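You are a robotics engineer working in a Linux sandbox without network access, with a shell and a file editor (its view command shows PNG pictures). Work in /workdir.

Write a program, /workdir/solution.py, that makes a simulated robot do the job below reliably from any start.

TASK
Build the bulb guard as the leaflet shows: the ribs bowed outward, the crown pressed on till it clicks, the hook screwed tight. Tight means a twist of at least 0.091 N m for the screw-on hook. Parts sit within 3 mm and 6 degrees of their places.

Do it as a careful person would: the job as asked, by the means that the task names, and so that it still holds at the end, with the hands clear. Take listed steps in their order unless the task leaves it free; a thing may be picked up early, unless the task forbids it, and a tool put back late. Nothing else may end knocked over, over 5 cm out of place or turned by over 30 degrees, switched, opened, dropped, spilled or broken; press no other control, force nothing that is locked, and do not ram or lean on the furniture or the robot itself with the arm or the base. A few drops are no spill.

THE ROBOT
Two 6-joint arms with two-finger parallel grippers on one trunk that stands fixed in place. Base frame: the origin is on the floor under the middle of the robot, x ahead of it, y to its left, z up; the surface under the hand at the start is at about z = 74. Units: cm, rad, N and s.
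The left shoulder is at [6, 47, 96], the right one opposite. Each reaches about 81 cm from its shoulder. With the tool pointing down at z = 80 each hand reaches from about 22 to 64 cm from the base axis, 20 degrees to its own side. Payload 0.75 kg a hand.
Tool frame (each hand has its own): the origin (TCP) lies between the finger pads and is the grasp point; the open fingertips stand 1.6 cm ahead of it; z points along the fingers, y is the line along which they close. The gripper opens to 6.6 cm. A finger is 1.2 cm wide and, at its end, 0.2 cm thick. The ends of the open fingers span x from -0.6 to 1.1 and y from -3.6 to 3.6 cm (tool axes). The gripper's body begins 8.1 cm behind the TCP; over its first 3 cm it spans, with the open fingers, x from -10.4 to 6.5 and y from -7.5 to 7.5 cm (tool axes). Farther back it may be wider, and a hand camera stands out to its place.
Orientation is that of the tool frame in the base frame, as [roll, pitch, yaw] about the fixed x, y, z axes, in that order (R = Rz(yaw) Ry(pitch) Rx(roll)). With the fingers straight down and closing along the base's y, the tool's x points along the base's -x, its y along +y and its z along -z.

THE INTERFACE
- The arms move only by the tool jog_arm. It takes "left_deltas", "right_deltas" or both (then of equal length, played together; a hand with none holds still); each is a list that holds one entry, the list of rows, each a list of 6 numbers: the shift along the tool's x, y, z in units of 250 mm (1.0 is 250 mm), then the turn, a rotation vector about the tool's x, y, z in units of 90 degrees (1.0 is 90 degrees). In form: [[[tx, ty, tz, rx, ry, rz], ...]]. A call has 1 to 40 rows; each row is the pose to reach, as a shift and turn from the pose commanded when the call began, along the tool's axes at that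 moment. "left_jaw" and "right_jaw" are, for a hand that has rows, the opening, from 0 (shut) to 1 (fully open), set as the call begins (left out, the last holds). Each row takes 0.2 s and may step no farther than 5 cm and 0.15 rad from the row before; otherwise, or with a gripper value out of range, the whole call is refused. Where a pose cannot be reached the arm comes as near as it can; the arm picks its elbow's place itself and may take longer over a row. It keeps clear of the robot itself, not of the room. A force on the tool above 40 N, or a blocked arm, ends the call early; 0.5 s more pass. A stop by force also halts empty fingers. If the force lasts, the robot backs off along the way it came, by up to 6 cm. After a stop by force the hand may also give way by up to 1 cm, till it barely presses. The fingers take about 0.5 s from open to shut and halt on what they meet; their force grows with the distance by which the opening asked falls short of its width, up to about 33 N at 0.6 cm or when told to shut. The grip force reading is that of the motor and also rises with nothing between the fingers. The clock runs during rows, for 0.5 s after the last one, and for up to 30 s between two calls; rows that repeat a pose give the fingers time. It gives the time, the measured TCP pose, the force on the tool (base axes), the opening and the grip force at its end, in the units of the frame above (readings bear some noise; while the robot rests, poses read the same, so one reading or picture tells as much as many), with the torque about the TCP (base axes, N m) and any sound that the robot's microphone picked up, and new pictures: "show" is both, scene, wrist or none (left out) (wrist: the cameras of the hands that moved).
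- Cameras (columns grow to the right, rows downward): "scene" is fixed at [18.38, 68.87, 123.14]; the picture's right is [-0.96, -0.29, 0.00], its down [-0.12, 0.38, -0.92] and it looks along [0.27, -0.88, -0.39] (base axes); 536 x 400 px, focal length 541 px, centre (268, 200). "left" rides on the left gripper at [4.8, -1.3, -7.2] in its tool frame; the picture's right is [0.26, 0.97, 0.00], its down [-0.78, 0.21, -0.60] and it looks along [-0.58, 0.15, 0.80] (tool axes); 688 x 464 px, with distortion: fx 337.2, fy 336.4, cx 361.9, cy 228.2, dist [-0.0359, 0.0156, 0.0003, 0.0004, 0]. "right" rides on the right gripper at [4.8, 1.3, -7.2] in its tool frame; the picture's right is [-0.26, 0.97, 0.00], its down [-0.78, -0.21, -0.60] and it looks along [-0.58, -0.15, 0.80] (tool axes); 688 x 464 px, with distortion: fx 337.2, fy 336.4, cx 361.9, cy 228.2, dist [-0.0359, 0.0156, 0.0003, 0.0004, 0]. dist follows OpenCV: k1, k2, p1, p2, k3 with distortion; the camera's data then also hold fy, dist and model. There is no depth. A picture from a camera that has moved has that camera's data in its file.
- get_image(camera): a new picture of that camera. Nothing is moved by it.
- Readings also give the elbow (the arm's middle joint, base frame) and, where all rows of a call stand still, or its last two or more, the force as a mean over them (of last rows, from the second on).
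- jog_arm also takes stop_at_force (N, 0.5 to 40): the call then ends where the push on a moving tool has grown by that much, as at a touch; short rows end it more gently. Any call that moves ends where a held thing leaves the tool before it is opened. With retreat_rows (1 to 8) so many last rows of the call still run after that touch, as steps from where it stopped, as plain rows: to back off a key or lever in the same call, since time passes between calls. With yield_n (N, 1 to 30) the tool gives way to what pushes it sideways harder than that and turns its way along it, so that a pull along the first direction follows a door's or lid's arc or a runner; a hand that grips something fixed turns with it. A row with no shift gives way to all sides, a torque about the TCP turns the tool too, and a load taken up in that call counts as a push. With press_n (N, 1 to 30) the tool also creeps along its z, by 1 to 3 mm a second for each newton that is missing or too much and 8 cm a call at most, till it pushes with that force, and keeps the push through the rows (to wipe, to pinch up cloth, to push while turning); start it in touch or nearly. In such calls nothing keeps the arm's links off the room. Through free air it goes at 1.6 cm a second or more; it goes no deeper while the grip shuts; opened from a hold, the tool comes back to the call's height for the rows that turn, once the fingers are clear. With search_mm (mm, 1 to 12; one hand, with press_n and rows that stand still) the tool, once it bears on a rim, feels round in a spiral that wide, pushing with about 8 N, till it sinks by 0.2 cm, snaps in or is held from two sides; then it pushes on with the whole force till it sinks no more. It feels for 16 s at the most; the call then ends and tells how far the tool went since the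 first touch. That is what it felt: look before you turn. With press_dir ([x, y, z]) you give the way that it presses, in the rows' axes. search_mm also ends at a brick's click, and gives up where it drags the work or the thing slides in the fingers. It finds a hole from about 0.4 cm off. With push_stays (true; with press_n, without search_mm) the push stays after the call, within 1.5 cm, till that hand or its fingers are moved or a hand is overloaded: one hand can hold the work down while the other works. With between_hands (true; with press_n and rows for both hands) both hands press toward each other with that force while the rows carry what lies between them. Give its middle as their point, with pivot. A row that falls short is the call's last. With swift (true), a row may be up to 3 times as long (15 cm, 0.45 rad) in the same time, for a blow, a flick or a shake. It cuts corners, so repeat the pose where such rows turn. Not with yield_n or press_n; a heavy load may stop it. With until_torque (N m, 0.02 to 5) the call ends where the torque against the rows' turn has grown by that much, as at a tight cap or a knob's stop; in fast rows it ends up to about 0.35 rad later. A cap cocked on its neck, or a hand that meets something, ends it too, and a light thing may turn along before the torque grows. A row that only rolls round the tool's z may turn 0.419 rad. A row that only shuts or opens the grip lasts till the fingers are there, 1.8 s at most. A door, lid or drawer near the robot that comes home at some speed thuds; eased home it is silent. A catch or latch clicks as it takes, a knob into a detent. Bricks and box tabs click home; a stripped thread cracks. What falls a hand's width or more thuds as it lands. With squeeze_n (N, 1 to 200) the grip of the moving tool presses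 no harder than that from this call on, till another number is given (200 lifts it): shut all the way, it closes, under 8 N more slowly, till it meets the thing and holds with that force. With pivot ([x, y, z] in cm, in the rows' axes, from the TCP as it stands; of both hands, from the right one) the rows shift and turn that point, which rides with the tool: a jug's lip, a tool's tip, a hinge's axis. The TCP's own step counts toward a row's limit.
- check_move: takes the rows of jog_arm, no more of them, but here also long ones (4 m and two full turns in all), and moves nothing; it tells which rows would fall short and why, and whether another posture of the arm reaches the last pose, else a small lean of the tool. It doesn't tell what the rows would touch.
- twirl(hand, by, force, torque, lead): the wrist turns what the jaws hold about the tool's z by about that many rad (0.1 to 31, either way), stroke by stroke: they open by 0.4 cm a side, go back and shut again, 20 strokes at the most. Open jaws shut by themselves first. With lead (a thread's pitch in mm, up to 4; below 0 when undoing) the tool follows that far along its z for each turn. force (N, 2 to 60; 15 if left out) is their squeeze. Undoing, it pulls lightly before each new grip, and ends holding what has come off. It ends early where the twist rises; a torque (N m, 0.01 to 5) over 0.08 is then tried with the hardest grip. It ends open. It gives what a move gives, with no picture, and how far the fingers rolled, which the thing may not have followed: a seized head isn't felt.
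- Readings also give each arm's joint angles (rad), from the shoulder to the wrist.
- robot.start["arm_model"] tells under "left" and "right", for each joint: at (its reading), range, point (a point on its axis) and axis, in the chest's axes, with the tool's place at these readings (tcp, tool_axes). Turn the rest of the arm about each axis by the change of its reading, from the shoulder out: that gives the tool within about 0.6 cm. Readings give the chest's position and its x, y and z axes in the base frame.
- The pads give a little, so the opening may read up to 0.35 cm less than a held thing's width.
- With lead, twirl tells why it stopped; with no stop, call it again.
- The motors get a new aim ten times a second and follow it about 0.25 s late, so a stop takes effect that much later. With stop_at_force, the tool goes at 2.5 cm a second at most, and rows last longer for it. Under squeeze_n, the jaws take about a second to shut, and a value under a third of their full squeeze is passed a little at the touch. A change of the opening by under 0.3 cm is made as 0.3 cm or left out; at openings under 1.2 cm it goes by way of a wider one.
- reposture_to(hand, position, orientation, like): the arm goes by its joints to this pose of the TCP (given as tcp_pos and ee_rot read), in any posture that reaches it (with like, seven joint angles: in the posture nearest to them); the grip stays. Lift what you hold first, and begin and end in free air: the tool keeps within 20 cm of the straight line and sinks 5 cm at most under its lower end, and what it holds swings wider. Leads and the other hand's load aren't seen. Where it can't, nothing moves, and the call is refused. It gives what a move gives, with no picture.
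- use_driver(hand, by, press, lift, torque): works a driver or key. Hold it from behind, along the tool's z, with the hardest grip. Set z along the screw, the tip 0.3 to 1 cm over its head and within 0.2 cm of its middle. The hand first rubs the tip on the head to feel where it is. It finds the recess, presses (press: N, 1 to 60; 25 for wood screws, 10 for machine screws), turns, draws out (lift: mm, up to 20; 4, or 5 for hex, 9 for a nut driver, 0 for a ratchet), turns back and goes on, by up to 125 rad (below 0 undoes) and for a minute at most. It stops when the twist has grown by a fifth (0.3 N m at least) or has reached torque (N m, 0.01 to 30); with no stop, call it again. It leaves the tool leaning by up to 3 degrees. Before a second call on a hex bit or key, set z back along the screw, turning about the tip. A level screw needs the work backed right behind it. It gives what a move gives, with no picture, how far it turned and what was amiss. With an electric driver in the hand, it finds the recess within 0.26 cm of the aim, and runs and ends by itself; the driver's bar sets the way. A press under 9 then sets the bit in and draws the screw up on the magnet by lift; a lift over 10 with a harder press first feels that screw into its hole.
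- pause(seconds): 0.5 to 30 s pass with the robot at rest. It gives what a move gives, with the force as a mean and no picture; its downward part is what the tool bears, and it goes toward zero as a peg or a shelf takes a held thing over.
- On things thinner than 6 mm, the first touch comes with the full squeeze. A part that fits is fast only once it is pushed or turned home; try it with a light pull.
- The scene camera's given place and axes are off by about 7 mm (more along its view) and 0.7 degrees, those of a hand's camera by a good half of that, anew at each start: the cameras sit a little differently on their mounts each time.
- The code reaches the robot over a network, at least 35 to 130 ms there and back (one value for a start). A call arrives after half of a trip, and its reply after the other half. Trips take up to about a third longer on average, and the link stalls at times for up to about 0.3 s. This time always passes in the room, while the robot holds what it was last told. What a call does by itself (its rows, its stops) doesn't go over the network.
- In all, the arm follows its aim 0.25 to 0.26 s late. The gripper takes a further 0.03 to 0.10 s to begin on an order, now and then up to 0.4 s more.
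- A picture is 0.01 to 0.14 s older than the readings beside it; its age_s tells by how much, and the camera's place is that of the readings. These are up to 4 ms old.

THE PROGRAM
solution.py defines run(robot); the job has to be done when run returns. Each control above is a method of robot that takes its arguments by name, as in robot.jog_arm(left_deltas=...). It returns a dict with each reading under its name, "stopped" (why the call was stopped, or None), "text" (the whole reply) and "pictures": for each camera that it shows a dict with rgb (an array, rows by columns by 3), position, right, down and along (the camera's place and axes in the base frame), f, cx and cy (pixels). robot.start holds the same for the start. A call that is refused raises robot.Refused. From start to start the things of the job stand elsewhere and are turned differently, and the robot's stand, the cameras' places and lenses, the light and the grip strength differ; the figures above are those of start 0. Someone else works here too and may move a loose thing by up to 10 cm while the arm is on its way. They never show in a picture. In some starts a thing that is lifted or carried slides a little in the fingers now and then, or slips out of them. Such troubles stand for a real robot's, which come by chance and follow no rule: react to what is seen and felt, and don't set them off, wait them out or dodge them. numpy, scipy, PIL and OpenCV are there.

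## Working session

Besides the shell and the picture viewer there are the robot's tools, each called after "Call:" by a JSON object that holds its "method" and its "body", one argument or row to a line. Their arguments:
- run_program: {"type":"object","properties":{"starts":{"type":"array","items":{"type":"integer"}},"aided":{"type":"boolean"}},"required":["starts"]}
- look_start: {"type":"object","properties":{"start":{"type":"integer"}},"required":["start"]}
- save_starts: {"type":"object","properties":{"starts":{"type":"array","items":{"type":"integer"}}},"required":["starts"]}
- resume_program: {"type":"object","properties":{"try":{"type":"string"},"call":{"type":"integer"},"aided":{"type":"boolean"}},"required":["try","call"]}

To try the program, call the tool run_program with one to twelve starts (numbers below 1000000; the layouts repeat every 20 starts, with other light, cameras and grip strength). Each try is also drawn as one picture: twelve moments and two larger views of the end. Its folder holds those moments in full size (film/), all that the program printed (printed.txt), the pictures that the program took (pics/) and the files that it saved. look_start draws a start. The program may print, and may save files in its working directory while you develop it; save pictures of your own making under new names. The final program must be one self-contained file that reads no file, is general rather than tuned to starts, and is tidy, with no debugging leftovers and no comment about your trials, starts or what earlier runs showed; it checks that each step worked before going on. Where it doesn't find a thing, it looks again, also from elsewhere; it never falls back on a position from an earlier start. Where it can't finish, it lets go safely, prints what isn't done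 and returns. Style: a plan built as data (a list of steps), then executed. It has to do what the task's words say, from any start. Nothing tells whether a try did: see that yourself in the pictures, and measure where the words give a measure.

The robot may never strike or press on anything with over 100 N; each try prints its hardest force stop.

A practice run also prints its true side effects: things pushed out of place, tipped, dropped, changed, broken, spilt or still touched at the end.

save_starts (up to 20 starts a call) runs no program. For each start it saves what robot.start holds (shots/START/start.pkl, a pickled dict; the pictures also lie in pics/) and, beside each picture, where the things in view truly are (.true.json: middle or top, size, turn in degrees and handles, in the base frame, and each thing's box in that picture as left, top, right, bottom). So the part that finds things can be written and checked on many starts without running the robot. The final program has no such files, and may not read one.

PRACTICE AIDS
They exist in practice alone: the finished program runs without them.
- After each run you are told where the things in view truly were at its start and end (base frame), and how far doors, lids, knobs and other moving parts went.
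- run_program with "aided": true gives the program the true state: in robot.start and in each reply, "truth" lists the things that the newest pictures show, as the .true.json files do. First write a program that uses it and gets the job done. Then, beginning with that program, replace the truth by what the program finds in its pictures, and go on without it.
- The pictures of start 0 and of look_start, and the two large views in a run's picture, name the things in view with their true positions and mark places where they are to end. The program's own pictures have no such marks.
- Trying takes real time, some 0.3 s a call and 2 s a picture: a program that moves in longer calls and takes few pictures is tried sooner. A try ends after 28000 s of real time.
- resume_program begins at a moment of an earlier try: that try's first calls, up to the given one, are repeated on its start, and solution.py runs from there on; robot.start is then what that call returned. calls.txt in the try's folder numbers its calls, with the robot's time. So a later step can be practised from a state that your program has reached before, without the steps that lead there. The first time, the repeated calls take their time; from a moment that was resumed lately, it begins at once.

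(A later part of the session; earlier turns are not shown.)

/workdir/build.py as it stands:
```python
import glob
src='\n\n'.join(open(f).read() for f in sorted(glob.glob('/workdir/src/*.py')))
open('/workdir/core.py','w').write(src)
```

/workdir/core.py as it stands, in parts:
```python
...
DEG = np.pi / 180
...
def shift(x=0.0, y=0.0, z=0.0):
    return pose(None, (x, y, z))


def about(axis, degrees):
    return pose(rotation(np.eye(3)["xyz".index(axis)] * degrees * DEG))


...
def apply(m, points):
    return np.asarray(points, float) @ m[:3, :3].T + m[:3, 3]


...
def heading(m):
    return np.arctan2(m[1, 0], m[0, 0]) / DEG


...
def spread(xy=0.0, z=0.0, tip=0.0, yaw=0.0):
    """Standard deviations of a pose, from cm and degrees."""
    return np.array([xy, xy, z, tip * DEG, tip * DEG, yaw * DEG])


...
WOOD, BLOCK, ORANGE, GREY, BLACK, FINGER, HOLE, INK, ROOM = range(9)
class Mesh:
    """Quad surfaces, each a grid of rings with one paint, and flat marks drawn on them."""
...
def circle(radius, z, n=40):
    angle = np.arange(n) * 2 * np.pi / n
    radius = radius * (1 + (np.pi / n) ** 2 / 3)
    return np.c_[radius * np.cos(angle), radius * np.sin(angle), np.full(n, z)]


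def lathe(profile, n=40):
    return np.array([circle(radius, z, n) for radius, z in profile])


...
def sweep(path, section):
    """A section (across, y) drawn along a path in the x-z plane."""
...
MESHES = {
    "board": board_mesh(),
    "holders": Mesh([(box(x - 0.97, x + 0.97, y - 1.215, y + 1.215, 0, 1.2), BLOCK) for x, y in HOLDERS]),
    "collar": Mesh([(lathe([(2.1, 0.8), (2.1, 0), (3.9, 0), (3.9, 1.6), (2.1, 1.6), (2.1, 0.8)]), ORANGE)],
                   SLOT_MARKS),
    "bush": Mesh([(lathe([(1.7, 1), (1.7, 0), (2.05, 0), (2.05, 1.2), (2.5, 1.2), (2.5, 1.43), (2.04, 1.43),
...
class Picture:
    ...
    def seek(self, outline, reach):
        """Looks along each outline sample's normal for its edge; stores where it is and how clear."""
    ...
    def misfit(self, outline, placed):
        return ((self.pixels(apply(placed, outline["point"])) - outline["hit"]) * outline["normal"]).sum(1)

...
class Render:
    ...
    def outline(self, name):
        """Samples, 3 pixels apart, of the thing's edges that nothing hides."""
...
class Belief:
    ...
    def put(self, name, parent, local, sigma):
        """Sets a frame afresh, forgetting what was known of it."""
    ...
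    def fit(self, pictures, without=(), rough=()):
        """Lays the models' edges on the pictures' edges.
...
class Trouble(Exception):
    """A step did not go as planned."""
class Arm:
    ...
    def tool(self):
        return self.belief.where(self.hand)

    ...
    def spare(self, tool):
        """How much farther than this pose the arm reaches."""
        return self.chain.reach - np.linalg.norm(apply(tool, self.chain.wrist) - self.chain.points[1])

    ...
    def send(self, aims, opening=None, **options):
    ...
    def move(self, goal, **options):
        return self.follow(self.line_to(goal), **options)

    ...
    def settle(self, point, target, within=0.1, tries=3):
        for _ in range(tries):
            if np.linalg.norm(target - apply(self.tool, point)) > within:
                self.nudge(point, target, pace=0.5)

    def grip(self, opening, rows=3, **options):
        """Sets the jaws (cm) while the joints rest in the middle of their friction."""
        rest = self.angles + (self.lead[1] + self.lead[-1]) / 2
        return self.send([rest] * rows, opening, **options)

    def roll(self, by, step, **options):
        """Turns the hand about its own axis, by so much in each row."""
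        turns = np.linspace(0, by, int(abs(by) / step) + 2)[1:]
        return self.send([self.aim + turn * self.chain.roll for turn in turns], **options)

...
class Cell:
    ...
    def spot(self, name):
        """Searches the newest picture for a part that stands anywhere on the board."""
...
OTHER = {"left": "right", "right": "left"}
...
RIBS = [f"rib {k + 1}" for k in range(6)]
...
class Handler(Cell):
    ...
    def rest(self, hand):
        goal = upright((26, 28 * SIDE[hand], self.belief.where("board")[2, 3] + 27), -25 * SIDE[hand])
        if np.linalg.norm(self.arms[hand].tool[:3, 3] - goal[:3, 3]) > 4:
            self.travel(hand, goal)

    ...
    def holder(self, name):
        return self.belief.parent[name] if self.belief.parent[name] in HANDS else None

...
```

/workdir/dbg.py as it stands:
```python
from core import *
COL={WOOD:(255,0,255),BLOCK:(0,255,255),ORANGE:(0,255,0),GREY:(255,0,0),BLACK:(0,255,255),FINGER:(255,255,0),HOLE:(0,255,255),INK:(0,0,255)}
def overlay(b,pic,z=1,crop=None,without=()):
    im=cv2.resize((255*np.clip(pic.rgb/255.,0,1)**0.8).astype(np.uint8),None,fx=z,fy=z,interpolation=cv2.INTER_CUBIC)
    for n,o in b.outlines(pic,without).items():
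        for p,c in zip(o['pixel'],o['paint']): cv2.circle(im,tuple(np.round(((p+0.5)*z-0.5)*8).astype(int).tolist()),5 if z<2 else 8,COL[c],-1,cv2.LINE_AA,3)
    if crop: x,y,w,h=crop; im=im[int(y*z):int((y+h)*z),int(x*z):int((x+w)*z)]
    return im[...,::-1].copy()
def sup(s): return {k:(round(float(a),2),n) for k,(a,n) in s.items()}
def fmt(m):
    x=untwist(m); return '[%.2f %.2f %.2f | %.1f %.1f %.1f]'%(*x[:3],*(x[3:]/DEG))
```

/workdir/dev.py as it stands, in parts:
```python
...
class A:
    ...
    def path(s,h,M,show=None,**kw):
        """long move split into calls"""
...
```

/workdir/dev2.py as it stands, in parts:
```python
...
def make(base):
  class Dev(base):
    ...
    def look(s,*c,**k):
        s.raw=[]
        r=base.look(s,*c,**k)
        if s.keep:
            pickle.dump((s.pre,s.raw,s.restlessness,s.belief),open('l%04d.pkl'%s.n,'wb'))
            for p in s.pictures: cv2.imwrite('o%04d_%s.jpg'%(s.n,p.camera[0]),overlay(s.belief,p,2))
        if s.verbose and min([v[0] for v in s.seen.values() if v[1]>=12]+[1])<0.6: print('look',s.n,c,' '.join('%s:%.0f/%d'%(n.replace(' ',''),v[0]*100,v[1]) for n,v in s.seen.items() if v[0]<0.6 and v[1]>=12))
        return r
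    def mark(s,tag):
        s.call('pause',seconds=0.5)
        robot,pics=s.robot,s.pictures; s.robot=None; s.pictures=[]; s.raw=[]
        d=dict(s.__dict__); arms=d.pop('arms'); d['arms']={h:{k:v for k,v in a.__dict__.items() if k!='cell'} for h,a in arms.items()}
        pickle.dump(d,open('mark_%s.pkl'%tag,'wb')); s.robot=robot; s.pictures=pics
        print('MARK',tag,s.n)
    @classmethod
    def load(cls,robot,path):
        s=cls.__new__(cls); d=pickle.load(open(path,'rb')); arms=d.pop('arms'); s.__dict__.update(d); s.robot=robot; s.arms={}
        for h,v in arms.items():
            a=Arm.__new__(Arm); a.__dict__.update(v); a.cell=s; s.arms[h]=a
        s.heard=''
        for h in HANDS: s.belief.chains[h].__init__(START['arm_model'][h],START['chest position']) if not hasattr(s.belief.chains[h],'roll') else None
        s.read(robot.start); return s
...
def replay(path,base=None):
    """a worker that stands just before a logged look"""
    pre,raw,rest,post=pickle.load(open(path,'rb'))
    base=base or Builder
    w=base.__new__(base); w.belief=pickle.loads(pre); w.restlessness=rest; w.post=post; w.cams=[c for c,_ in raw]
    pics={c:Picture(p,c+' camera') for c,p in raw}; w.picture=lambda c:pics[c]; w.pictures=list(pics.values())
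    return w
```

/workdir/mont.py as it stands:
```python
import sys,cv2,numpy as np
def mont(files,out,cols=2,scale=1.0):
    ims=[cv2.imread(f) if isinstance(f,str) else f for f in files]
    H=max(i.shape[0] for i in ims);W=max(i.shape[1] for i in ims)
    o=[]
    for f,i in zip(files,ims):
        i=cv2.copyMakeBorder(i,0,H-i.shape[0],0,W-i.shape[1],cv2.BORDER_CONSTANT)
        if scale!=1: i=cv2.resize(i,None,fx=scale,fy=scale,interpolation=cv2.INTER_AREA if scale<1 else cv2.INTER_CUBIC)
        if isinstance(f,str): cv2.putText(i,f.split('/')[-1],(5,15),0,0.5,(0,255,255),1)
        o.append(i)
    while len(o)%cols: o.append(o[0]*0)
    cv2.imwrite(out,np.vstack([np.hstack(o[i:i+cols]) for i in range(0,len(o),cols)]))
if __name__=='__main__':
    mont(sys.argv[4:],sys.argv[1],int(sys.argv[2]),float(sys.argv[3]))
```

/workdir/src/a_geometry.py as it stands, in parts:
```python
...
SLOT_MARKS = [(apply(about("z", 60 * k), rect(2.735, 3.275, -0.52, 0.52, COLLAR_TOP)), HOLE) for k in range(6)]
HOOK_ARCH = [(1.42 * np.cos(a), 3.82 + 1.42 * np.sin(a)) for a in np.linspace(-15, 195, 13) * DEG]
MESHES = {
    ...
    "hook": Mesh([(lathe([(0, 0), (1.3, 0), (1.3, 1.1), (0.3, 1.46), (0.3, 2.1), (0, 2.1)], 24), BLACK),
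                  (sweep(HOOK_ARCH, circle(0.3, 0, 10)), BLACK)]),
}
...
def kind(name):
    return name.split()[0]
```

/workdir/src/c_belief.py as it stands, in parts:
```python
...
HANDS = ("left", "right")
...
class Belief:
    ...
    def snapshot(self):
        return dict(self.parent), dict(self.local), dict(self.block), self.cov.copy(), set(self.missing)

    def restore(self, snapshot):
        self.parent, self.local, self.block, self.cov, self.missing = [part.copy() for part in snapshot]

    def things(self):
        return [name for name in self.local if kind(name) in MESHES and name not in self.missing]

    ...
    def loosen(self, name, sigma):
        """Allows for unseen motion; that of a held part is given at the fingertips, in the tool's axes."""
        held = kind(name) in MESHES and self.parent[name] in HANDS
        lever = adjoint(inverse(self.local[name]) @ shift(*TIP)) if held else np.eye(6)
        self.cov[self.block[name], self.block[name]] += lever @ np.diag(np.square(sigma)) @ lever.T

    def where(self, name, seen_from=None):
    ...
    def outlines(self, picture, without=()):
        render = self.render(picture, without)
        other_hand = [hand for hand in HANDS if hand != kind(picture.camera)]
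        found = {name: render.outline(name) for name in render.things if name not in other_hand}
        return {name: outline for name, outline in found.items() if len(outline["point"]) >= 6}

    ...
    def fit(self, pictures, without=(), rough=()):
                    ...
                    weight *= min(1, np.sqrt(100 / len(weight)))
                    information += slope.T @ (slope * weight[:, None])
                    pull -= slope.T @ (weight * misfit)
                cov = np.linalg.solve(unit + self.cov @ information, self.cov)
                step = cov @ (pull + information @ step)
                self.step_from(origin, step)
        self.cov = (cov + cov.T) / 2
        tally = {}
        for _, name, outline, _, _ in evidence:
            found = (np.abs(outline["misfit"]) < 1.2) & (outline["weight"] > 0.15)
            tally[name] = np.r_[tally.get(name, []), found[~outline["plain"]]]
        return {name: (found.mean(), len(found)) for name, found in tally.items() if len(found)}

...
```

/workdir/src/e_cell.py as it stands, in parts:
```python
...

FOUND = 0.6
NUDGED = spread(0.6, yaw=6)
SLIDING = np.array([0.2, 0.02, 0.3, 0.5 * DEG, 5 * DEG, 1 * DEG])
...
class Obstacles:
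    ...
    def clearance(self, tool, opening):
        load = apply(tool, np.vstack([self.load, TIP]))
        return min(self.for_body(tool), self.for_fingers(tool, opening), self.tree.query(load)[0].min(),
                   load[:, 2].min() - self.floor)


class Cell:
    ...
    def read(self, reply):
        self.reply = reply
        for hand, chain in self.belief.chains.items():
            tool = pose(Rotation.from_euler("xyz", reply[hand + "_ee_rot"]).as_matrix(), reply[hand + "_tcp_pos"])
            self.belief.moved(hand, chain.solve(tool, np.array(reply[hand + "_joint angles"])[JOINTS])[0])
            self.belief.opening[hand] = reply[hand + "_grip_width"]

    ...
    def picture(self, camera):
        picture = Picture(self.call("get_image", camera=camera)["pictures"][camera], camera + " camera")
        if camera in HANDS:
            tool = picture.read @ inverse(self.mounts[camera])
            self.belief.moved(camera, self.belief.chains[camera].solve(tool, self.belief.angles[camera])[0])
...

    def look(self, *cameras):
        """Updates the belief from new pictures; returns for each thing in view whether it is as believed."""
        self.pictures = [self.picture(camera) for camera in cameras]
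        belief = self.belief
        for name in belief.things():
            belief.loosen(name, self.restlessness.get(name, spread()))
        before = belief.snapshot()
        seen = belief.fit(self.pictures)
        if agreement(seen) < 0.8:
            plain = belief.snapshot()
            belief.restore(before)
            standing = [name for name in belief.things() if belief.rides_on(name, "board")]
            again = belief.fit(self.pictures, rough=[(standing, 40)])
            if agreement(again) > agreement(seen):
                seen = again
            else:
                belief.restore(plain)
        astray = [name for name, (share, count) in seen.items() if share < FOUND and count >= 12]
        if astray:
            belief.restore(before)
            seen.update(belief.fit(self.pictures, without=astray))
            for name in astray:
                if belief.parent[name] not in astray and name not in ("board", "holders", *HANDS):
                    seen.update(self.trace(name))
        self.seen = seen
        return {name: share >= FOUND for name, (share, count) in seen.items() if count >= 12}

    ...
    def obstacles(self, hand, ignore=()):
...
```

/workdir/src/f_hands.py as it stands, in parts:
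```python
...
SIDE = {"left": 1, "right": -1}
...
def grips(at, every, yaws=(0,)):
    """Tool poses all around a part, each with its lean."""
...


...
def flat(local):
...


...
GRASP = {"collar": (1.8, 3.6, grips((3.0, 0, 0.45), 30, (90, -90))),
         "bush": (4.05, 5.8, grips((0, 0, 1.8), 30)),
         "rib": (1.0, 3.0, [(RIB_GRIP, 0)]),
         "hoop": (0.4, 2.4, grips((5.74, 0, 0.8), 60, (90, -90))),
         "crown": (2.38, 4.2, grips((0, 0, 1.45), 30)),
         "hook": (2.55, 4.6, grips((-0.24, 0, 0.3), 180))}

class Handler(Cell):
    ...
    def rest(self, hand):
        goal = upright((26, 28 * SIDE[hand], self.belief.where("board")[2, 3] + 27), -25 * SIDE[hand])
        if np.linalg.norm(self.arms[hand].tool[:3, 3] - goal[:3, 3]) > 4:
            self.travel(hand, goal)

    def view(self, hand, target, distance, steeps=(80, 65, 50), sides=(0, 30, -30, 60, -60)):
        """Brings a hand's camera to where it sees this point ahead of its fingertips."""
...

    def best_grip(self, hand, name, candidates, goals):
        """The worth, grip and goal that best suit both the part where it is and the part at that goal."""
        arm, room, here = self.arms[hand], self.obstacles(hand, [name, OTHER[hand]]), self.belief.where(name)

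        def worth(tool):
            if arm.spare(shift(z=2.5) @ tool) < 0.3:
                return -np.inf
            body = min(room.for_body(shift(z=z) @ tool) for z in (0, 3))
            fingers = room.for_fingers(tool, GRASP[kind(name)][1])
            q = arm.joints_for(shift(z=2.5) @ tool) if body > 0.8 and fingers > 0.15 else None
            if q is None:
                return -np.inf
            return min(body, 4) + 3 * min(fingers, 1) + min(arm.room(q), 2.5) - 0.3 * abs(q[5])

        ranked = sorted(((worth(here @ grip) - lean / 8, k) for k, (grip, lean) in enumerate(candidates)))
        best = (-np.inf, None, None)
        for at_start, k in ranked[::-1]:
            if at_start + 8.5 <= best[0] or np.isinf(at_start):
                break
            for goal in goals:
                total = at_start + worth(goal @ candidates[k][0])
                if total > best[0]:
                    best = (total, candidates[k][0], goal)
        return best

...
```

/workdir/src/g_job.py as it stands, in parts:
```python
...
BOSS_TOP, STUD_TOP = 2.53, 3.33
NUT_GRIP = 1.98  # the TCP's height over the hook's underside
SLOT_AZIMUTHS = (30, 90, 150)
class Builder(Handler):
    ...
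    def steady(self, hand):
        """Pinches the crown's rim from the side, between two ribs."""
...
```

Call:
{"method": "resume_program", "body": {
  "try": "037_start2",
  "call": 541,
  "aided": true
}}

```text
start 2: the program ran to its end; ended at 1190 s after 44 calls; force stops 0; side effects: guard crown is still touched; guard hook is still touched; picture: runs/038_start2/film.png
truly, at the start (base frame, cm): guard collar middle [43.1, -0.6, 76.9], turned -92.0 degrees; holder bush middle [36.0, 12.6, 77.3], turned -92.0 degrees; curved guard rib middle [39.4, 20.0, 82.9], turned -2.0 degrees; curved guard rib middle [39.6, 26.2, 82.9], turned -2.0 degrees; curved guard rib middle [39.8, 32.4, 82.9], turned -2.0 degrees; curved guard rib middle [37.2, -21.0, 82.9], turned -2.0 degrees; curved guard rib middle [37.0, -27.2, 82.9], turned -2.0 degrees; curved guard rib middle [36.9, -33.4, 82.9], turned -2.0 degrees; guard hoop middle [51.1, 18.1, 76.8], turned -92.0 degrees; guard crown middle [51.1, -17.9, 77.7], turned -92.0 degrees; screw-on hook middle [35.7, -13.0, 78.9], turned -92.0 degrees; bulb guard jig board middle [43.1, -0.6, 75.6], turned -92.0 degrees; bulb guard leaflet middle [73.3, 5.2, 87.3], turned -93.0 degrees
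truly, at the end (base frame, cm): guard collar middle [31.9, 1.5, 77.1], turned -96.0 degrees; holder bush middle [32.0, 1.5, 78.0], turned 23.0 degrees; curved guard rib middle [36.0, 2.7, 83.5], turned 20.0 degrees; curved guard rib middle [32.3, 5.2, 83.7], turned 84.0 degrees; curved guard rib middle [28.3, 3.7, 83.6], turned 144.0 degrees; curved guard rib middle [35.3, -1.5, 83.2], turned -39.0 degrees; curved guard rib middle [31.4, -3.1, 83.2], turned -96.0 degrees; curved guard rib middle [28.0, -0.7, 83.3], turned -153.0 degrees; guard hoop middle [31.9, 1.2, 84.0], turned -133.0 degrees; guard crown middle [31.9, 0.7, 91.0], turned -96.0 degrees; screw-on hook middle [31.9, 0.5, 94.5], turned -154.0 degrees; bulb guard jig board middle [43.1, -0.6, 75.6], turned -92.0 degrees; bulb guard leaflet middle [73.3, 5.2, 87.3], turned -93.0 degrees
0.247 0.220 [0.02, 0.08, 0.11] -152.0 -104.0 3 2.35
0.347 0.317 [0.06, 0.11, 0.16] -158.0 -105.0 3 2.35
0.447 0.418 [0.02, 0.22, 0.16] -163.0 -106.0 3 2.35
0.547 0.513 [0.02, 0.13, 0.22] -167.0 -109.0 3 2.35
0.647 0.606 [-0.01, 0.09, 0.28] -170.0 -113.0 3 2.35
0.747 0.708 [0.29, 0.05, 0.24] -174.0 -116.0 3 2.35
0.847 0.808 [0.16, 0.06, 0.27] -177.0 -119.0 4 2.36
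0.947 0.906 [0.25, 0.01, 0.34] -179.0 -121.0 4 2.38
1.047 1.008 [0.21, 0.07, 0.2] -179.0 -121.0 4 2.36
1.147 1.111 [-0.01, 0.15, 0.17] -175.0 -117.0 4 2.24
1.247 1.218 [0.19, 0.01, 0.18] -172.0 -115.0 4 2.04
1.347 1.323 [0.57, 0.14, 0.05] -163.0 -106.0 5 0.73
1.447 1.404 [0.43, 0.3, 0.32] -164.0 -107.0 5 0.7
1.547 1.498 [0.41, 0.29, 0.42] -169.0 -111.0 5 0.72
1.647 1.594 [0.48, 0.22, 0.5] -173.0 -116.0 4 0.73
1.747 1.691 [0.45, 0.22, 0.52] -176.0 -118.0 4 0.8
1.847 1.800 [0.35, 0.24, 0.44] -177.0 -119.0 2 0.84
1.947 1.905 [0.24, -0.11, 0.31] -175.0 -118.0 2 0.76
2.047 2.010 [-0.32, -0.05, 0.3] -176.0 -118.0 6 0.33
2.147 2.111 [-0.58, 0.03, 0.27] -176.0 -118.0 6 0.35
   call 582 jog_arm stopped in row 2 (right hand): the held thing left the tool; c=m {}
2.206 2.206 [-0.05, 0.04, -0.03] -154.0 -96.0 3 0.0
2.306 2.297 [-0.1, -0.01, 0.0] -154.0 -96.0 3 0.0
```

```bash
cd /workdir && cat >> src/g_job.py <<'E'

    def is_tight(self, arm):
        """Turns on slowly; says whether the twist rose as it does where the hook is home."""
        for _ in range(9):
            aim = arm.aim + 0.08 * arm.chain.roll
            if arm.send([(arm.aim + aim) / 2] + [aim] * 6)[arm.hand + "_wrist_torque"][2] > TIGHT:
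                return True
        return False

    def tighten_hook(self):
        """Runs the hook down by half turns while the other hand steadies the crown."""
        belief, hand = self.belief, self.holder("hook")
        arm, height = self.arms[hand], belief.where("hook", "crown")[2, 3]
        self.steady(OTHER[hand])
        upright_at = apply(belief.where("crown"), (0, 0, BOSS_TOP + NUT_GRIP))
        self.restlessness["collar"] = spread(0.1, 0.05, 0.7, 1)
        self.restlessness.pop("hook")
        for _ in range(18):
            if arm.angles @ arm.chain.roll > 1.0:
                arm.grip(5.0)
                belief.put("hook", "crown", shift(z=height) @ about("z", heading(belief.where(hand, "crown"))),
                           spread(0.02, 0.1, 0.3, 8))
                arm.roll(-np.pi, 0.4)
                self.look(hand)
                arm.settle((0, 0, 0), (upright_at + apply(belief.where("crown"), (0, 0, BOSS_TOP + NUT_GRIP))) / 2, 0.15)
                arm.grip(0.0, rows=4)
                height = max(height - PITCH / 2, BOSS_TOP)
            if not 2.15 < arm.opening < 2.65:
                raise Trouble("the fingers have lost the hook's nut")
            if arm.roll(2.2 - arm.angles @ arm.chain.roll, 0.1, until_torque=0.1)["stopped"] and self.is_tight(arm):
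                break
        else:
            raise Trouble("the hook did not come tight")
        belief.put("hook", "crown", shift(z=BOSS_TOP) @ about("z", heading(belief.where(hand, "crown"))),
                   spread(0.02, 0.2, 0.3, 8))

    def withdraw(self):
        """Opens the hands and takes them clear, the upper one first."""
        for arm in sorted(self.arms.values(), key=lambda arm: -arm.tool[2, 3]):
            arm.grip(arm.opening + 2.0)
            arm.move(arm.tool @ shift(z=-5.5), pace=1.0)
            self.rest(arm.hand)
E
sed -i 's/^SLOT_AZIMUTHS = .*/&\nPITCH = 0.14\nTIGHT = 0.21  # N m as read at the wrist, where some of it is friction/' src/g_job.py
cat > src/h_plan.py <<'E'
# ---------------------------------------------------------------- the plan

PLAN = [
    ("find the jig board and the parts", Builder.survey),
    ("stand the collar within reach of both hands", Builder.set_collar),
    ("seat the bush in the collar", Builder.set_bush),
    *[(f"stand {name} in its slot, bowed outward", Builder.set_rib, name, azimuth)
      for name, azimuth in zip(RIBS, SLOT_AZIMUTHS + tuple(-azimuth for azimuth in SLOT_AZIMUTHS))],
    ("lower the hoop over the ribs", Builder.set_hoop),
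    ("press the crown on till it clicks", Builder.set_crown),
    ("start the hook on the crown's stud", Builder.start_hook),
    ("screw the hook tight", Builder.tighten_hook),
    ("take the hands clear", Builder.withdraw),
]
E
python3 build.py
cat > solution.py <<'E'
import sys,time; sys.path.insert(0,'/workdir')
from dev2 import *
def run(robot):
    w=make(Builder)(robot)
    for k,(text,action,*args) in enumerate(PLAN):
        t=time.time(); action(w,*args); print(k,text[:22],'%.0fs'%(time.time()-t),end=' '); w.mark(str(k))
E
```

```text
(no output)
```

Call:
{"method": "run_program", "body": {
  "starts": [2,10,5]
}}

```text
start 2: the program crashed; ended at 521 s after 315 calls; force stops 0; side effects: none; picture: runs/039_start2/film.png
truly, at the start (base frame, cm): guard collar middle [43.1, -0.6, 76.9], turned -92.0 degrees; holder bush middle [36.0, 12.6, 77.3], turned -92.0 degrees; curved guard rib middle [39.4, 20.0, 82.9], turned -2.0 degrees; curved guard rib middle [39.6, 26.2, 82.9], turned -2.0 degrees; curved guard rib middle [39.8, 32.4, 82.9], turned -2.0 degrees; curved guard rib middle [37.2, -21.0, 82.9], turned -2.0 degrees; curved guard rib middle [37.0, -27.2, 82.9], turned -2.0 degrees; curved guard rib middle [36.9, -33.4, 82.9], turned -2.0 degrees; guard hoop middle [51.1, 18.1, 76.8], turned -92.0 degrees; guard crown middle [51.1, -17.9, 77.7], turned -92.0 degrees; screw-on hook middle [35.7, -13.0, 78.9], turned -92.0 degrees; bulb guard jig board middle [43.1, -0.6, 75.6], turned -92.0 degrees; bulb guard leaflet middle [73.3, 5.2, 87.3], turned -93.0 degrees
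truly, at the end (base frame, cm): guard collar middle [32.8, 1.1, 76.9], turned -34.0 degrees; holder bush middle [32.9, 1.1, 77.7], turned -64.0 degrees; curved guard rib middle [36.8, 3.1, 83.2], turned 26.0 degrees; curved guard rib middle [33.1, 5.1, 83.3], turned 87.0 degrees; curved guard rib middle [29.2, 3.6, 83.2], turned 147.0 degrees; curved guard rib middle [36.4, -1.3, 83.2], turned -34.0 degrees; curved guard rib middle [32.5, -3.1, 83.2], turned -93.0 degrees; curved guard rib middle [29.0, -0.8, 83.2], turned -154.0 degrees; guard hoop middle [32.9, 1.3, 83.8], turned -157.0 degrees; guard crown middle [50.0, -24.8, 77.7], turned -90.0 degrees; screw-on hook middle [35.7, -13.0, 78.9], turned -92.0 degrees; bulb guard jig board middle [43.1, -0.6, 75.6], turned -92.0 degrees; bulb guard leaflet middle [73.3, 5.2, 87.3], turned -93.0 degrees; folded yellow t-shirt middle [62.5, -56.7, 75.0], turned -91.0 degrees; folded yellow t-shirt middle [61.5, -57.1, 77.1], turned -89.0 degrees
0 find the jig board and 25s MARK 0 13
1 stand the collar withi 25s MARK 1 34
2 seat the bush in the c 29s MARK 2 60
3 stand rib 1 in its slo 35s MARK 3 88
4 stand rib 2 in its slo 35s MARK 4 116
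5 stand rib 3 in its slo 54s MARK 5 149
look 161 ('right',) hook:54/13
6 stand rib 4 in its slo 50s MARK 6 186
7 stand rib 5 in its slo 48s MARK 7 222
8 stand rib 6 in its slo 101s MARK 8 285
9 lower the hoop over th 43s MARK 9 310
look 315 ('right',) crown:1/181
Traceback (most recent call last):
  File "solution.py", line 6, in run
    t=time.time(); action(w,*args); print(k,text[:22],'%.0fs'%(time.time()-t),end=' '); w.mark(str(k))
                   ~~~~~~^^^^^^^^^
  File "/workdir/core.py", line 1361, in set_crown
    hand, goal = self.fetch("crown", turned(belief.where("collar") @ shift(z=CROWN_SEAT), 30))
                 ~~~~~~~~~~^^^^^^^^^^^^^^^^^^^^^^^^^^^^^^^^^^^^^^^^^^^^^^^^^^^^^^^^^^^^^^^^^^^
  File "/workdir/core.py", line 1130, in fetch
    return self.take(name, goals, most_lean)
           ~~~~~~~~~^^^^^^^^^^^^^^^^^^^^^^^^
  File "/workdir/core.py", line 1124, in take
    self.pick(hand, name, grip)
    ~~~~~~~~~^^^^^^^^^^^^^^^^^^
  File "/workdir/core.py", line 1148, in pick
    raise Trouble(f"the {name} is not where it was")
core.Trouble: the crown is not where it was

start 10: the program crashed; ended at 46 s after 20 calls; force stops 0; side effects: none; picture: runs/039_start10/film.png
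truly, at the start (base frame, cm): guard collar middle [49.7, 1.3, 76.9], turned -90.0 degrees; holder bush middle [42.2, 14.3, 77.3], turned -90.0 degrees; curved guard rib middle [45.4, 21.8, 82.9], turned 0.0 degrees; curved guard rib middle [45.4, 28.0, 82.9], turned 0.0 degrees; curved guard rib middle [45.5, 34.2, 82.9], turned 0.0 degrees; curved guard rib middle [44.3, -19.2, 82.9], turned 0.0 degrees; curved guard rib middle [44.3, -25.4, 82.9], turned 0.0 degrees; curved guard rib middle [44.3, -31.6, 82.9], turned 0.0 degrees; guard hoop middle [57.2, 20.3, 76.8], turned -90.0 degrees; guard crown middle [58.1, -15.7, 77.7], turned -90.0 degrees; screw-on hook middle [42.6, -11.2, 78.9], turned -90.0 degrees; bulb guard jig board middle [49.7, 1.3, 75.6], turned -90.0 degrees
truly, at the end (base frame, cm): guard collar middle [49.7, 1.3, 76.9], turned -90.0 degrees; holder bush middle [42.2, 14.3, 77.3], turned -90.0 degrees; curved guard rib middle [45.4, 21.8, 82.9], turned 0.0 degrees; curved guard rib middle [45.4, 28.0, 82.9], turned 0.0 degrees; curved guard rib middle [45.5, 34.2, 82.9], turned 0.0 degrees; curved guard rib middle [44.3, -19.2, 82.9], turned 0.0 degrees; curved guard rib middle [44.3, -25.4, 82.9], turned 0.0 degrees; curved guard rib middle [44.3, -31.6, 82.9], turned 0.0 degrees; guard hoop middle [57.2, 20.3, 76.8], turned -90.0 degrees; guard crown middle [58.1, -15.7, 77.7], turned -90.0 degrees; screw-on hook middle [42.6, -11.2, 78.9], turned -90.0 degrees; bulb guard jig board middle [49.7, 1.3, 75.6], turned -90.0 degrees; bulb guard leaflet middle [80.0, -0.3, 87.3], turned -100.0 degrees
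0 find the jig board and 24s MARK 0 13
look 20 ('right',) hook:58/102
Traceback (most recent call last):
  File "solution.py", line 6, in run
    t=time.time(); action(w,*args); print(k,text[:22],'%.0fs'%(time.time()-t),end=' '); w.mark(str(k))
                   ~~~~~~^^^^^^^^^
  File "/workdir/core.py", line 1301, in set_collar
    self.park(name)
    ~~~~~~~~~^^^^^^
  File "/workdir/core.py", line 1237, in park
    self.put_down(name, self.take(name, turned(board @ shift(*spot), 30))[1])
                        ~~~~~~~~~^^^^^^^^^^^^^^^^^^^^^^^^^^^^^^^^^^^^^^^^
  File "/workdir/core.py", line 1124, in take
    self.pick(hand, name, grip)
    ~~~~~~~~~^^^^^^^^^^^^^^^^^^
  File "/workdir/core.py", line 1148, in pick
    raise Trouble(f"the {name} is not where it was")
core.Trouble: the hook is not where it was

start 5: the program crashed; ended at 52 s after 22 calls; force stops 0; side effects: guard board is still touched; picture: runs/039_start5/film.png
truly, at the start (base frame, cm): guard collar middle [41.9, 15.1, 76.9], turned -90.0 degrees; holder bush middle [34.3, 28.1, 77.3], turned -90.0 degrees; curved guard rib middle [37.5, 35.6, 82.9], turned 0.0 degrees; curved guard rib middle [37.4, 41.8, 82.9], turned 0.0 degrees; curved guard rib middle [37.4, 48.0, 82.9], turned 0.0 degrees; curved guard rib middle [36.7, -5.4, 82.9], turned 0.0 degrees; curved guard rib middle [36.7, -11.6, 82.9], turned 0.0 degrees; curved guard rib middle [36.7, -17.8, 82.9], turned 0.0 degrees; guard hoop middle [49.3, 34.1, 76.8], turned -90.0 degrees; guard crown middle [50.5, -1.9, 77.7], turned -90.0 degrees; screw-on hook middle [34.9, 2.5, 78.9], turned -90.0 degrees; bulb guard jig board middle [41.9, 15.1, 75.6], turned -90.0 degrees; bulb guard leaflet middle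 [70.0, 9.6, 87.3], turned -91.0 degrees
truly, at the end (base frame, cm): guard collar middle [41.9, 15.1, 76.9], turned -90.0 degrees; holder bush middle [34.3, 28.1, 77.3], turned -90.0 degrees; curved guard rib middle [37.5, 35.6, 82.9], turned 0.0 degrees; curved guard rib middle [37.4, 41.8, 82.9], turned 0.0 degrees; curved guard rib middle [37.4, 48.0, 82.9], turned 0.0 degrees; curved guard rib middle [36.7, -5.4, 82.9], turned 0.0 degrees; curved guard rib middle [36.7, -11.6, 82.9], turned 0.0 degrees; curved guard rib middle [36.7, -17.8, 82.9], turned 0.0 degrees; guard hoop middle [49.3, 34.1, 76.8], turned -90.0 degrees; guard crown middle [50.5, -1.9, 77.7], turned -90.0 degrees; screw-on hook middle [34.9, 2.5, 78.9], turned -90.0 degrees; bulb guard jig board middle [41.9, 15.1, 75.6], turned -90.0 degrees; bulb guard leaflet middle [70.0, 9.6, 87.3], turned -91.0 degrees
0 find the jig board and 25s MARK 0 13
look 22 ('left',) hook:58/155
Traceback (most recent call last):
  File "solution.py", line 6, in run
    t=time.time(); action(w,*args); print(k,text[:22],'%.0fs'%(time.time()-t),end=' '); w.mark(str(k))
                   ~~~~~~^^^^^^^^^
  File "/workdir/core.py", line 1301, in set_collar
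    self.park(name)
    ~~~~~~~~~^^^^^^
  File "/workdir/core.py", line 1237, in park
    self.put_down(name, self.take(name, turned(board @ shift(*spot), 30))[1])
                        ~~~~~~~~~^^^^^^^^^^^^^^^^^^^^^^^^^^^^^^^^^^^^^^^^
  File "/workdir/core.py", line 1124, in take
    self.pick(hand, name, grip)
    ~~~~~~~~~^^^^^^^^^^^^^^^^^^
  File "/workdir/core.py", line 1148, in pick
    raise Trouble(f"the {name} is not where it was")
core.Trouble: the hook is not where it was
```

```bash
cd /workdir && python3 mont.py my/a.png 2 0.6 runs/039_start10/o0020_r.jpg runs/039_start5/o0022_l.jpg runs/039_start5/o0019_l.jpg $(ls runs/039_start5/film/* | tail -1) 2>&1 | tail -1; ls runs/039_start5 runs/039_start10
```

```text
AttributeError: 'NoneType' object has no attribute 'shape'
runs/039_start10:
calls.txt
film
film.png
l0008.pkl
l0011.pkl
l0015.pkl
l0020.pkl
mark_0.pkl
o0008_l.jpg
o0011_r.jpg
o0015_r.jpg
o0020_r.jpg
pics
printed.txt
solution.py

runs/039_start5:
calls.txt
film
film.png
l0008.pkl
l0011.pkl
l0015.pkl
l0020.pkl
l0022.pkl
mark_0.pkl
o0008_l.jpg
o0011_r.jpg
o0015_l.jpg
o0020_l.jpg
o0022_l.jpg
pics
printed.txt
solution.py
```

```bash
cd /workdir && python3 mont.py my/a.png 2 0.6 runs/039_start10/o0020_r.jpg runs/039_start5/o0022_l.jpg runs/039_start5/o0020_l.jpg $(ls runs/039_start5/film/* | tail -1)
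```

```text
(no output)
```

View /workdir/my/a.png

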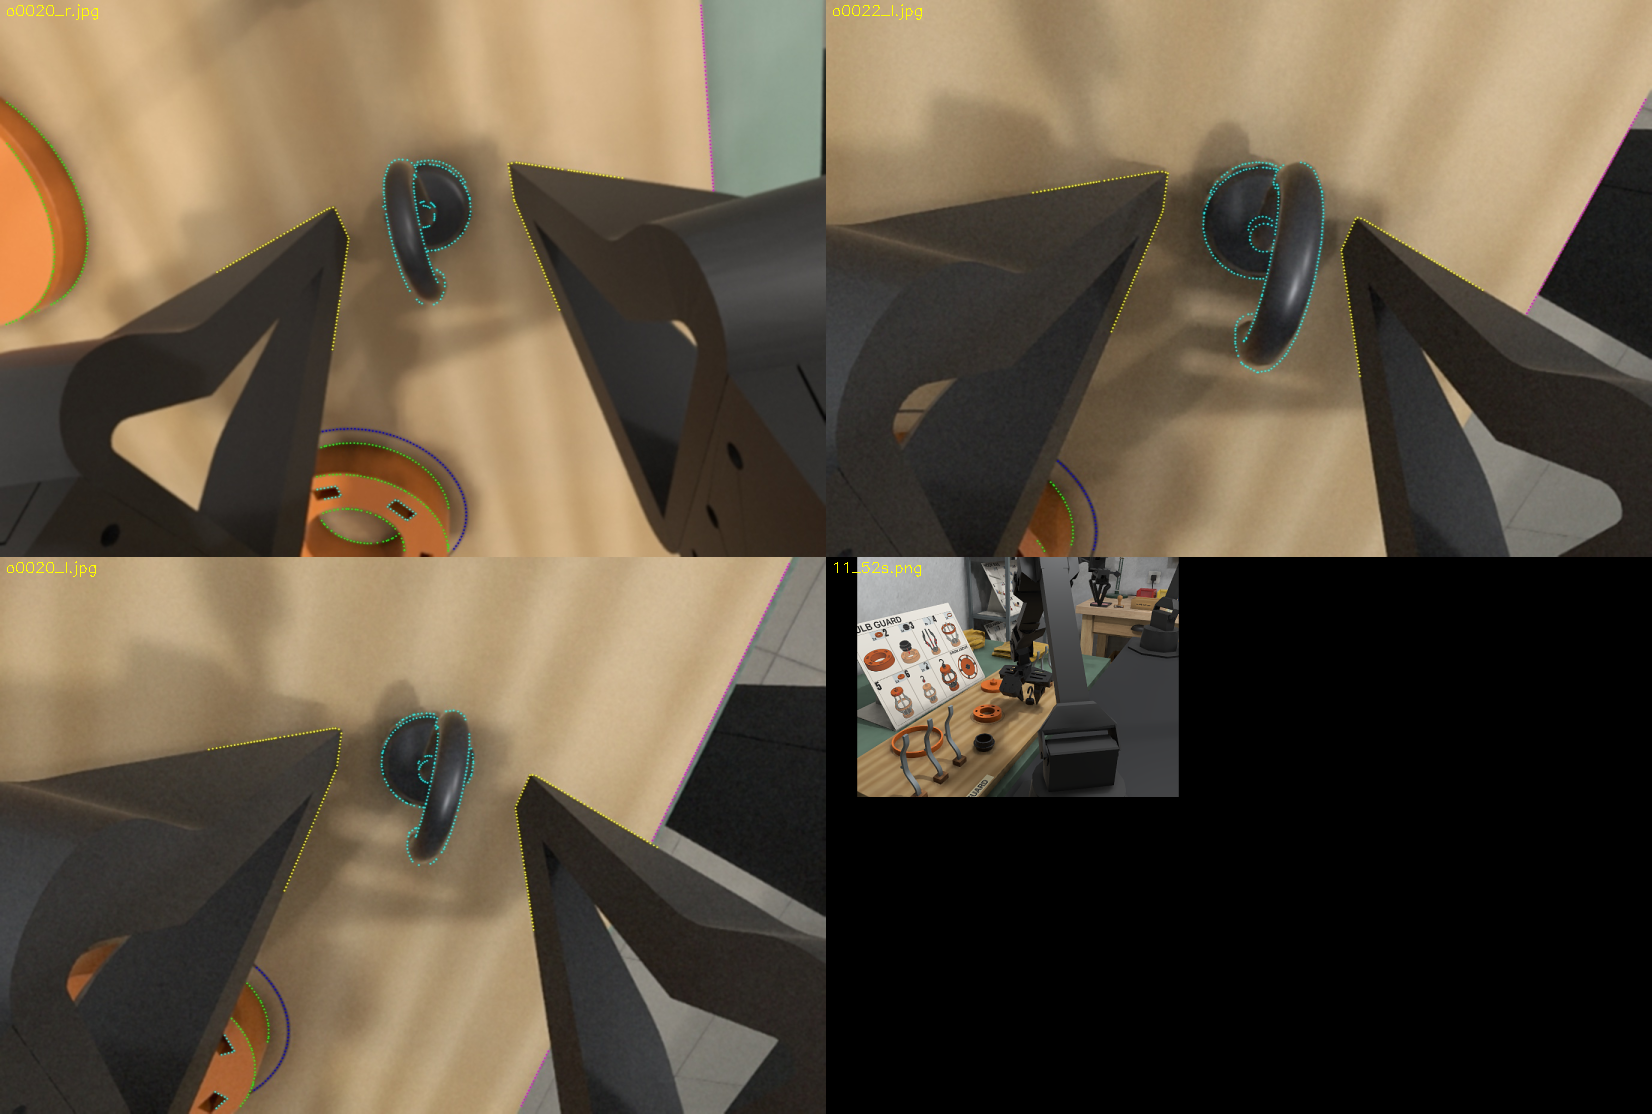

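```bash
cd /workdir && cat > t9.py <<'E'
from dev2 import *
import glob
fs=['runs/039_start10/l0020.pkl','runs/039_start10/l0011.pkl','runs/039_start5/l0020.pkl','runs/039_start5/l0022.pkl','runs/039_start5/l0011.pkl','runs/026_start2/l0416.pkl','runs/026_start2/l0418.pkl','runs/026_start2/l0421.pkl','runs/037_start2/l0456.pkl','runs/026_start2/l0434.pkl']
W=[replay(f) for f in fs]
for w in W:
    w.belief=w.post; w.belief.missing.discard('hook'); w.belief.loosen('hook',spread(.1,.0,0,3)); w.snap=w.belief.snapshot()
def mesh(p):
    t,R,c,n,h,k=p
    arch=[(R*np.cos(a),c+R*np.sin(a)) for a in np.linspace(-10,190,13)*DEG]
    return Mesh([(lathe([(0,0),(n,0),(n,h),(t,k),(t,2.0),(0,2.0)],24),BLACK),(sweep(arch,circle(t,0,10)),BLACK)])
def cost(p,show=False):
    MESHES['hook']=mesh(p); out=[]
    for w in W:
        b=w.belief; b.restore(w.snap); s=b.fit(w.pictures,without=RIBS+['holders','hoop','bush'])
        m=[]
        for pic in w.pictures:
            o=b.outlines(pic).get('hook')
            if o is None: continue
            pic.seek(o,3); e=pic.misfit(o,b.where('hook',pic.camera))[~o['plain']]; m+=list(np.where(o['weight'][~o['plain']]>.15,1-np.exp(-e**2/2),1))
        out.append(np.mean(m) if m else 0)
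        if show: print(s.get('hook'),end=' ')
    return np.mean(out)
p=np.array([.3,1.42,3.82,1.3,1.1,1.46]); c=cost(p,True); print(c)
for st in (1,.5):
  for i,d in enumerate(np.array([.025,.04,.08,.04,.1,.15])*st):
    for sg in (-1,1):
        ok=False
        while True:
            q=p.copy(); q[i]+=sg*d; k=cost(q)
            if k<c-1e-4: p,c,ok=q,k,True
            else: break
        if ok: break
  print(np.round(p,3).tolist(),c)
cost(p,True)
E
time python3 t9.py
```

```text
(np.float64(0.5714285714285714), 105) (np.float64(0.4666666666666667), 30) (np.float64(0.8), 100) (np.float64(0.5769230769230769), 156) (np.float64(0.5882352941176471), 34) (np.float64(0.875), 120) (np.float64(0.7423312883435583), 163) (np.float64(0.8028169014084507), 142) (np.float64(0.8), 115) (np.float64(0.7219512195121951), 205) 0.3702203490711048
[0.275, 1.42, 3.82, 1.3, 1.1, 1.46] 0.3501518663719253
[0.275, 1.42, 3.82, 1.3, 1.1, 1.46] 0.3501518663719253
(np.float64(0.7289719626168224), 107) (np.float64(0.5483870967741935), 31) (np.float64(0.8080808080808081), 99) (np.float64(0.6375), 160) (np.float64(0.5151515151515151), 33) (np.float64(0.8583333333333333), 120) (np.float64(0.69375), 160) (np.float64(0.795774647887324), 142) (np.float64(0.7868852459016393), 122) (np.float64(0.6713615023474179), 213) 
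real	1m7.005s
user	2m11.945s
sys	0m0.448s
```

```bash
cd /workdir && sed -i 's/sweep(HOOK_ARCH, circle(0.3, 0, 10))/sweep(HOOK_ARCH, circle(0.28, 0, 10))/' src/a_geometry.py && python3 build.py && cat > t9.py <<'E'
from dev2 import *
from mont import mont
fs=['runs/039_start10/l0011.pkl','runs/039_start5/l0011.pkl','runs/039_start5/l0008.pkl','runs/039_start2/l0011.pkl','runs/039_start5/l0022.pkl','runs/039_start10/l0020.pkl']
out=[]
for f in fs:
    w=replay(f); b=w.post; p=w.pictures[-1]
    if 'hook' not in b.things():
        w.belief=b; print(w.spot('hook'))
    s=b.fit([p]); print(s.get('hook'))
    o=b.outlines(p).get('hook')
    if o is None: continue
    p.seek(o,2); e=p.misfit(o,b.where('hook',p.camera))
    c=o['pixel'].mean(0); h=int(np.ptp(o['pixel'],axis=0).max()/2+10); z=250/h
    M=np.array([[z,0,250-z*c[0]],[0,z,250-z*c[1]]])
    im=cv2.warpAffine((255*np.clip(p.rgb/255,0,1)**.7).astype(np.uint8)[...,::-1].copy(),M,(500,500),flags=cv2.INTER_CUBIC)
    for px,hit,wt,pl,ee in zip(o['pixel'],o['hit'],o['weight'],o['plain'],e):
        if pl: continue
        a,bb=[tuple((M@np.r_[v,1]).astype(int).tolist()) for v in (px,hit)]
        cv2.circle(im,a,3,(0,0,255) if wt<.15 else (0,255,0) if abs(ee)<1.2 else (255,0,0),-1); cv2.line(im,a,bb,(255,255,255),1)
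    out.append(im)
mont(out,'my/a.png',3,1)
E
python3 t9.py
```

```text
True
(np.float64(0.9210526315789473), 38)
True
(np.float64(1.0), 37)
True
(np.float64(0.75), 24)
True
(np.float64(1.0), 20)
(np.float64(0.6753246753246753), 154)
(np.float64(0.6346153846153846), 104)
```

View /workdir/my/a.png

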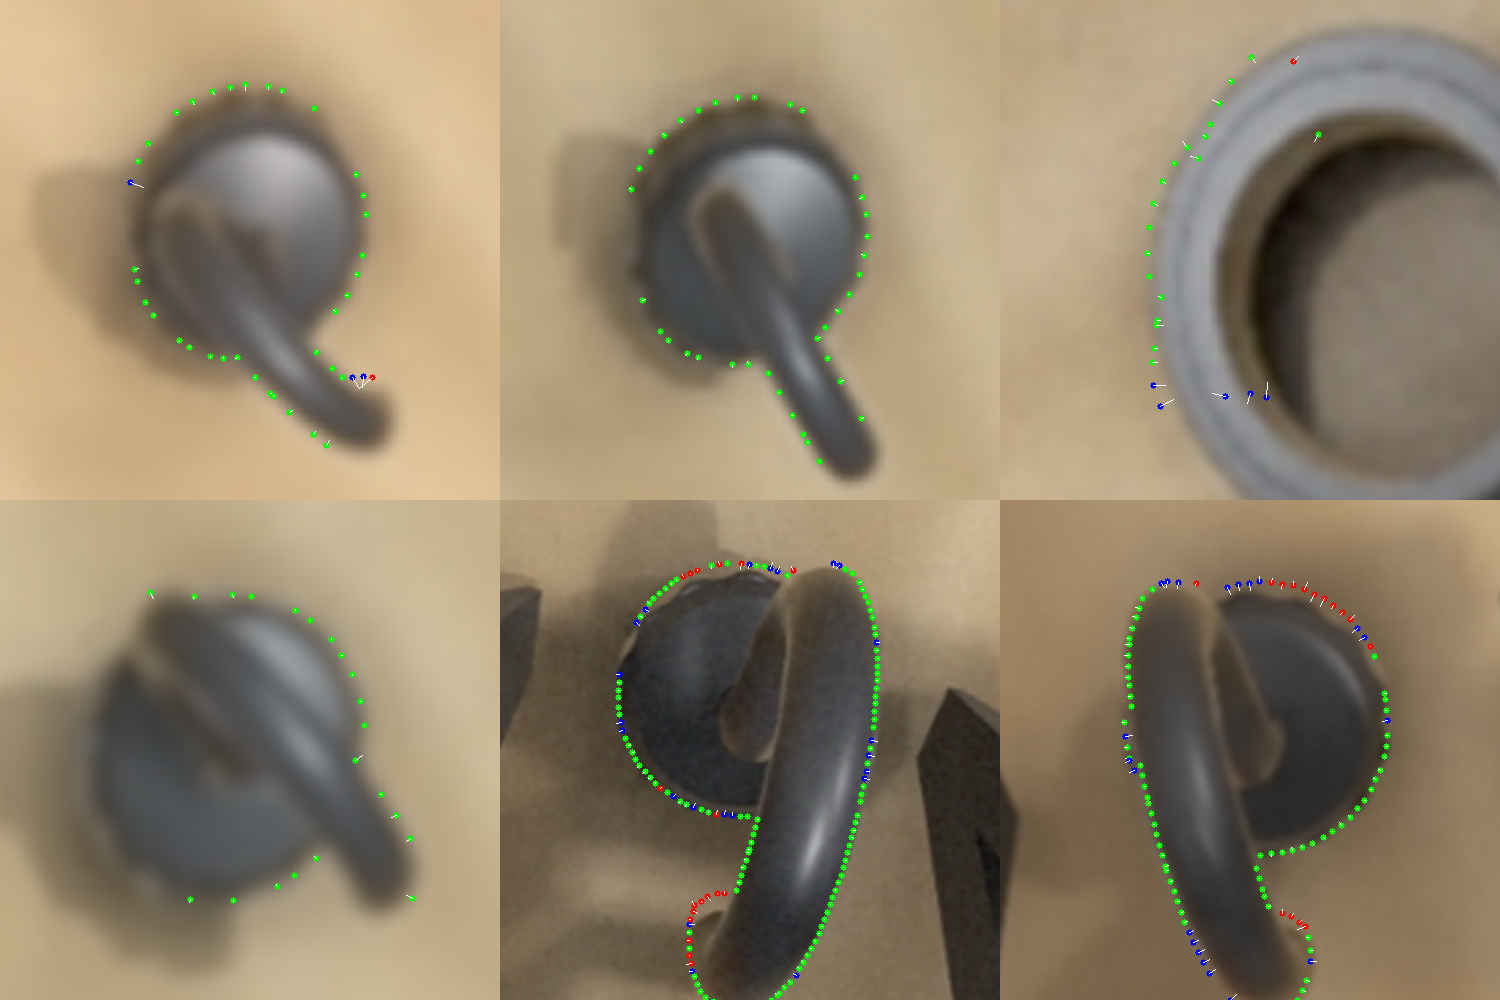

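```bash
cd /workdir && python3 - <<'E'
p='src/a_geometry.py'; s=open(p).read()
s=s.replace("np.linspace(-15, 195, 13)","np.linspace(0, 180, 13)")
open(p,'w').write(s)
p='src/c_belief.py'; s=open(p).read()
s=s.replace('''        for _, name, outline, _, _ in evidence:
            found = (np.abs(outline["misfit"]) < 1.2) & (outline["weight"] > 0.15)
''','''        for picture, name, outline, _, _ in evidence:
            depth = apply(self.where(name, picture.camera), outline["point"])[:, 2]
            found = (np.abs(outline["misfit"]) < 1.0 + 6 / depth) & (outline["weight"] > 0.15)
''')
open(p,'w').write(s)
p='src/e_cell.py'; s=open(p).read()
s=s.replace("FOUND = 0.6\n","FOUND, ABSENT = 0.6, 0.45  # shares of a thing's outline\n")
s=s.replace("return {name: share >= FOUND for name","return {name: share > ABSENT for name")
open(p,'w').write(s)
p='src/f_hands.py'; s=open(p).read()
s=s.replace("grips((-0.24, 0, 0.3), 180)","grips((-0.24, 0, 0.38), 180)")
s=s.replace('''        if np.linalg.norm(self.arms[hand].tool[:3, 3] - goal[:3, 3]) > 4:
''','''        if not self.load(hand) and np.linalg.norm(self.arms[hand].tool[:3, 3] - goal[:3, 3]) > 4:
''')
s=s.replace('''    def best_grip(self''','''    def load(self, hand):
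        return next((name for name in self.belief.things() if self.holder(name) == hand), None)

    def find(self, name):
        """Looks for a part, first where it was last known and then all along the board."""
        belief = self.belief
        x, y = np.clip(belief.where(name, "board")[:2, 3], (-8, -30), (8, 30))
        for x, y in [(x, y)] + sorted(itertools.product((-5, 5), (-26, -9, 9, 26)), key=lambda spot: abs(spot[1] - y)):
            target = apply(belief.where("board"), (x, y, 0))
            hand = max(HANDS, key=lambda hand: SIDE[hand] * target[1] - 100 * bool(self.load(hand)))
            self.rest(OTHER[hand])
            self.view(hand, target, 30, steeps=(80, 65, 50, 35))
            self.look(hand)
            if self.spot(name):
                return
        raise Trouble(f"the {name} is nowhere to be seen")

    def recover(self):
        """Gets the hands clear and finds again what has gone astray."""
        belief = self.belief
        for arm in sorted(self.arms.values(), key=lambda arm: -arm.tool[2, 3]):
            name = self.load(arm.hand)
            if name and arm.opening < 0.5 * GRASP[kind(name)][0]:
                belief.put(name, "board", flat(belief.where(name, "board")), spread())
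                belief.missing.add(name)
                self.restlessness.pop(name)
            if not self.load(arm.hand):
                arm.grip(arm.opening + 1.0)
            for _ in range(3):
                back = arm.tool @ shift(z=-2) if not self.load(arm.hand) else shift(z=1.5) @ arm.tool
                if self.obstacles(arm.hand).clearance(arm.tool, arm.opening) < 1.2 and arm.spare(back) > 0.6:
                    arm.move(back, pace=0.7)
        for name in sorted(belief.missing):
            self.find(name)

    def best_grip(self''')
open(p,'w').write(s)
E
cat >> src/h_plan.py <<'E'
TRIES = 4


def carry_out(builder, text, action, *arguments):
    """Does one step of the plan, recovering and trying again where it goes wrong."""
    for attempt in range(TRIES):
        try:
            if attempt:
                builder.recover()
            action(builder, *arguments)
            return True
        except (Trouble, builder.robot.Refused) as trouble:
            print(f"{text}: {trouble}")
    return False
E
python3 build.py
cat > solution.py <<'E'
import sys,time; sys.path.insert(0,'/workdir')
from dev2 import *
RESUME=None
def run(robot):
    w=make(Builder)(robot) if not RESUME else make(Builder).load(robot,'/workdir/runs/%s/mark_%d.pkl'%RESUME)
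    for k,step in enumerate(PLAN):
        if RESUME and k<=RESUME[1]: continue
        ok=carry_out(w,*step); w.mark(str(k))
        if not ok: print('FAILED',step[0]); return
E
sed -i "s/print('MARK',tag,s.n)/print('M%s@%d'%(tag,s.n),end=' ')/" dev2.py; cp solution.py my/full.py
```

```text
(no output)
```

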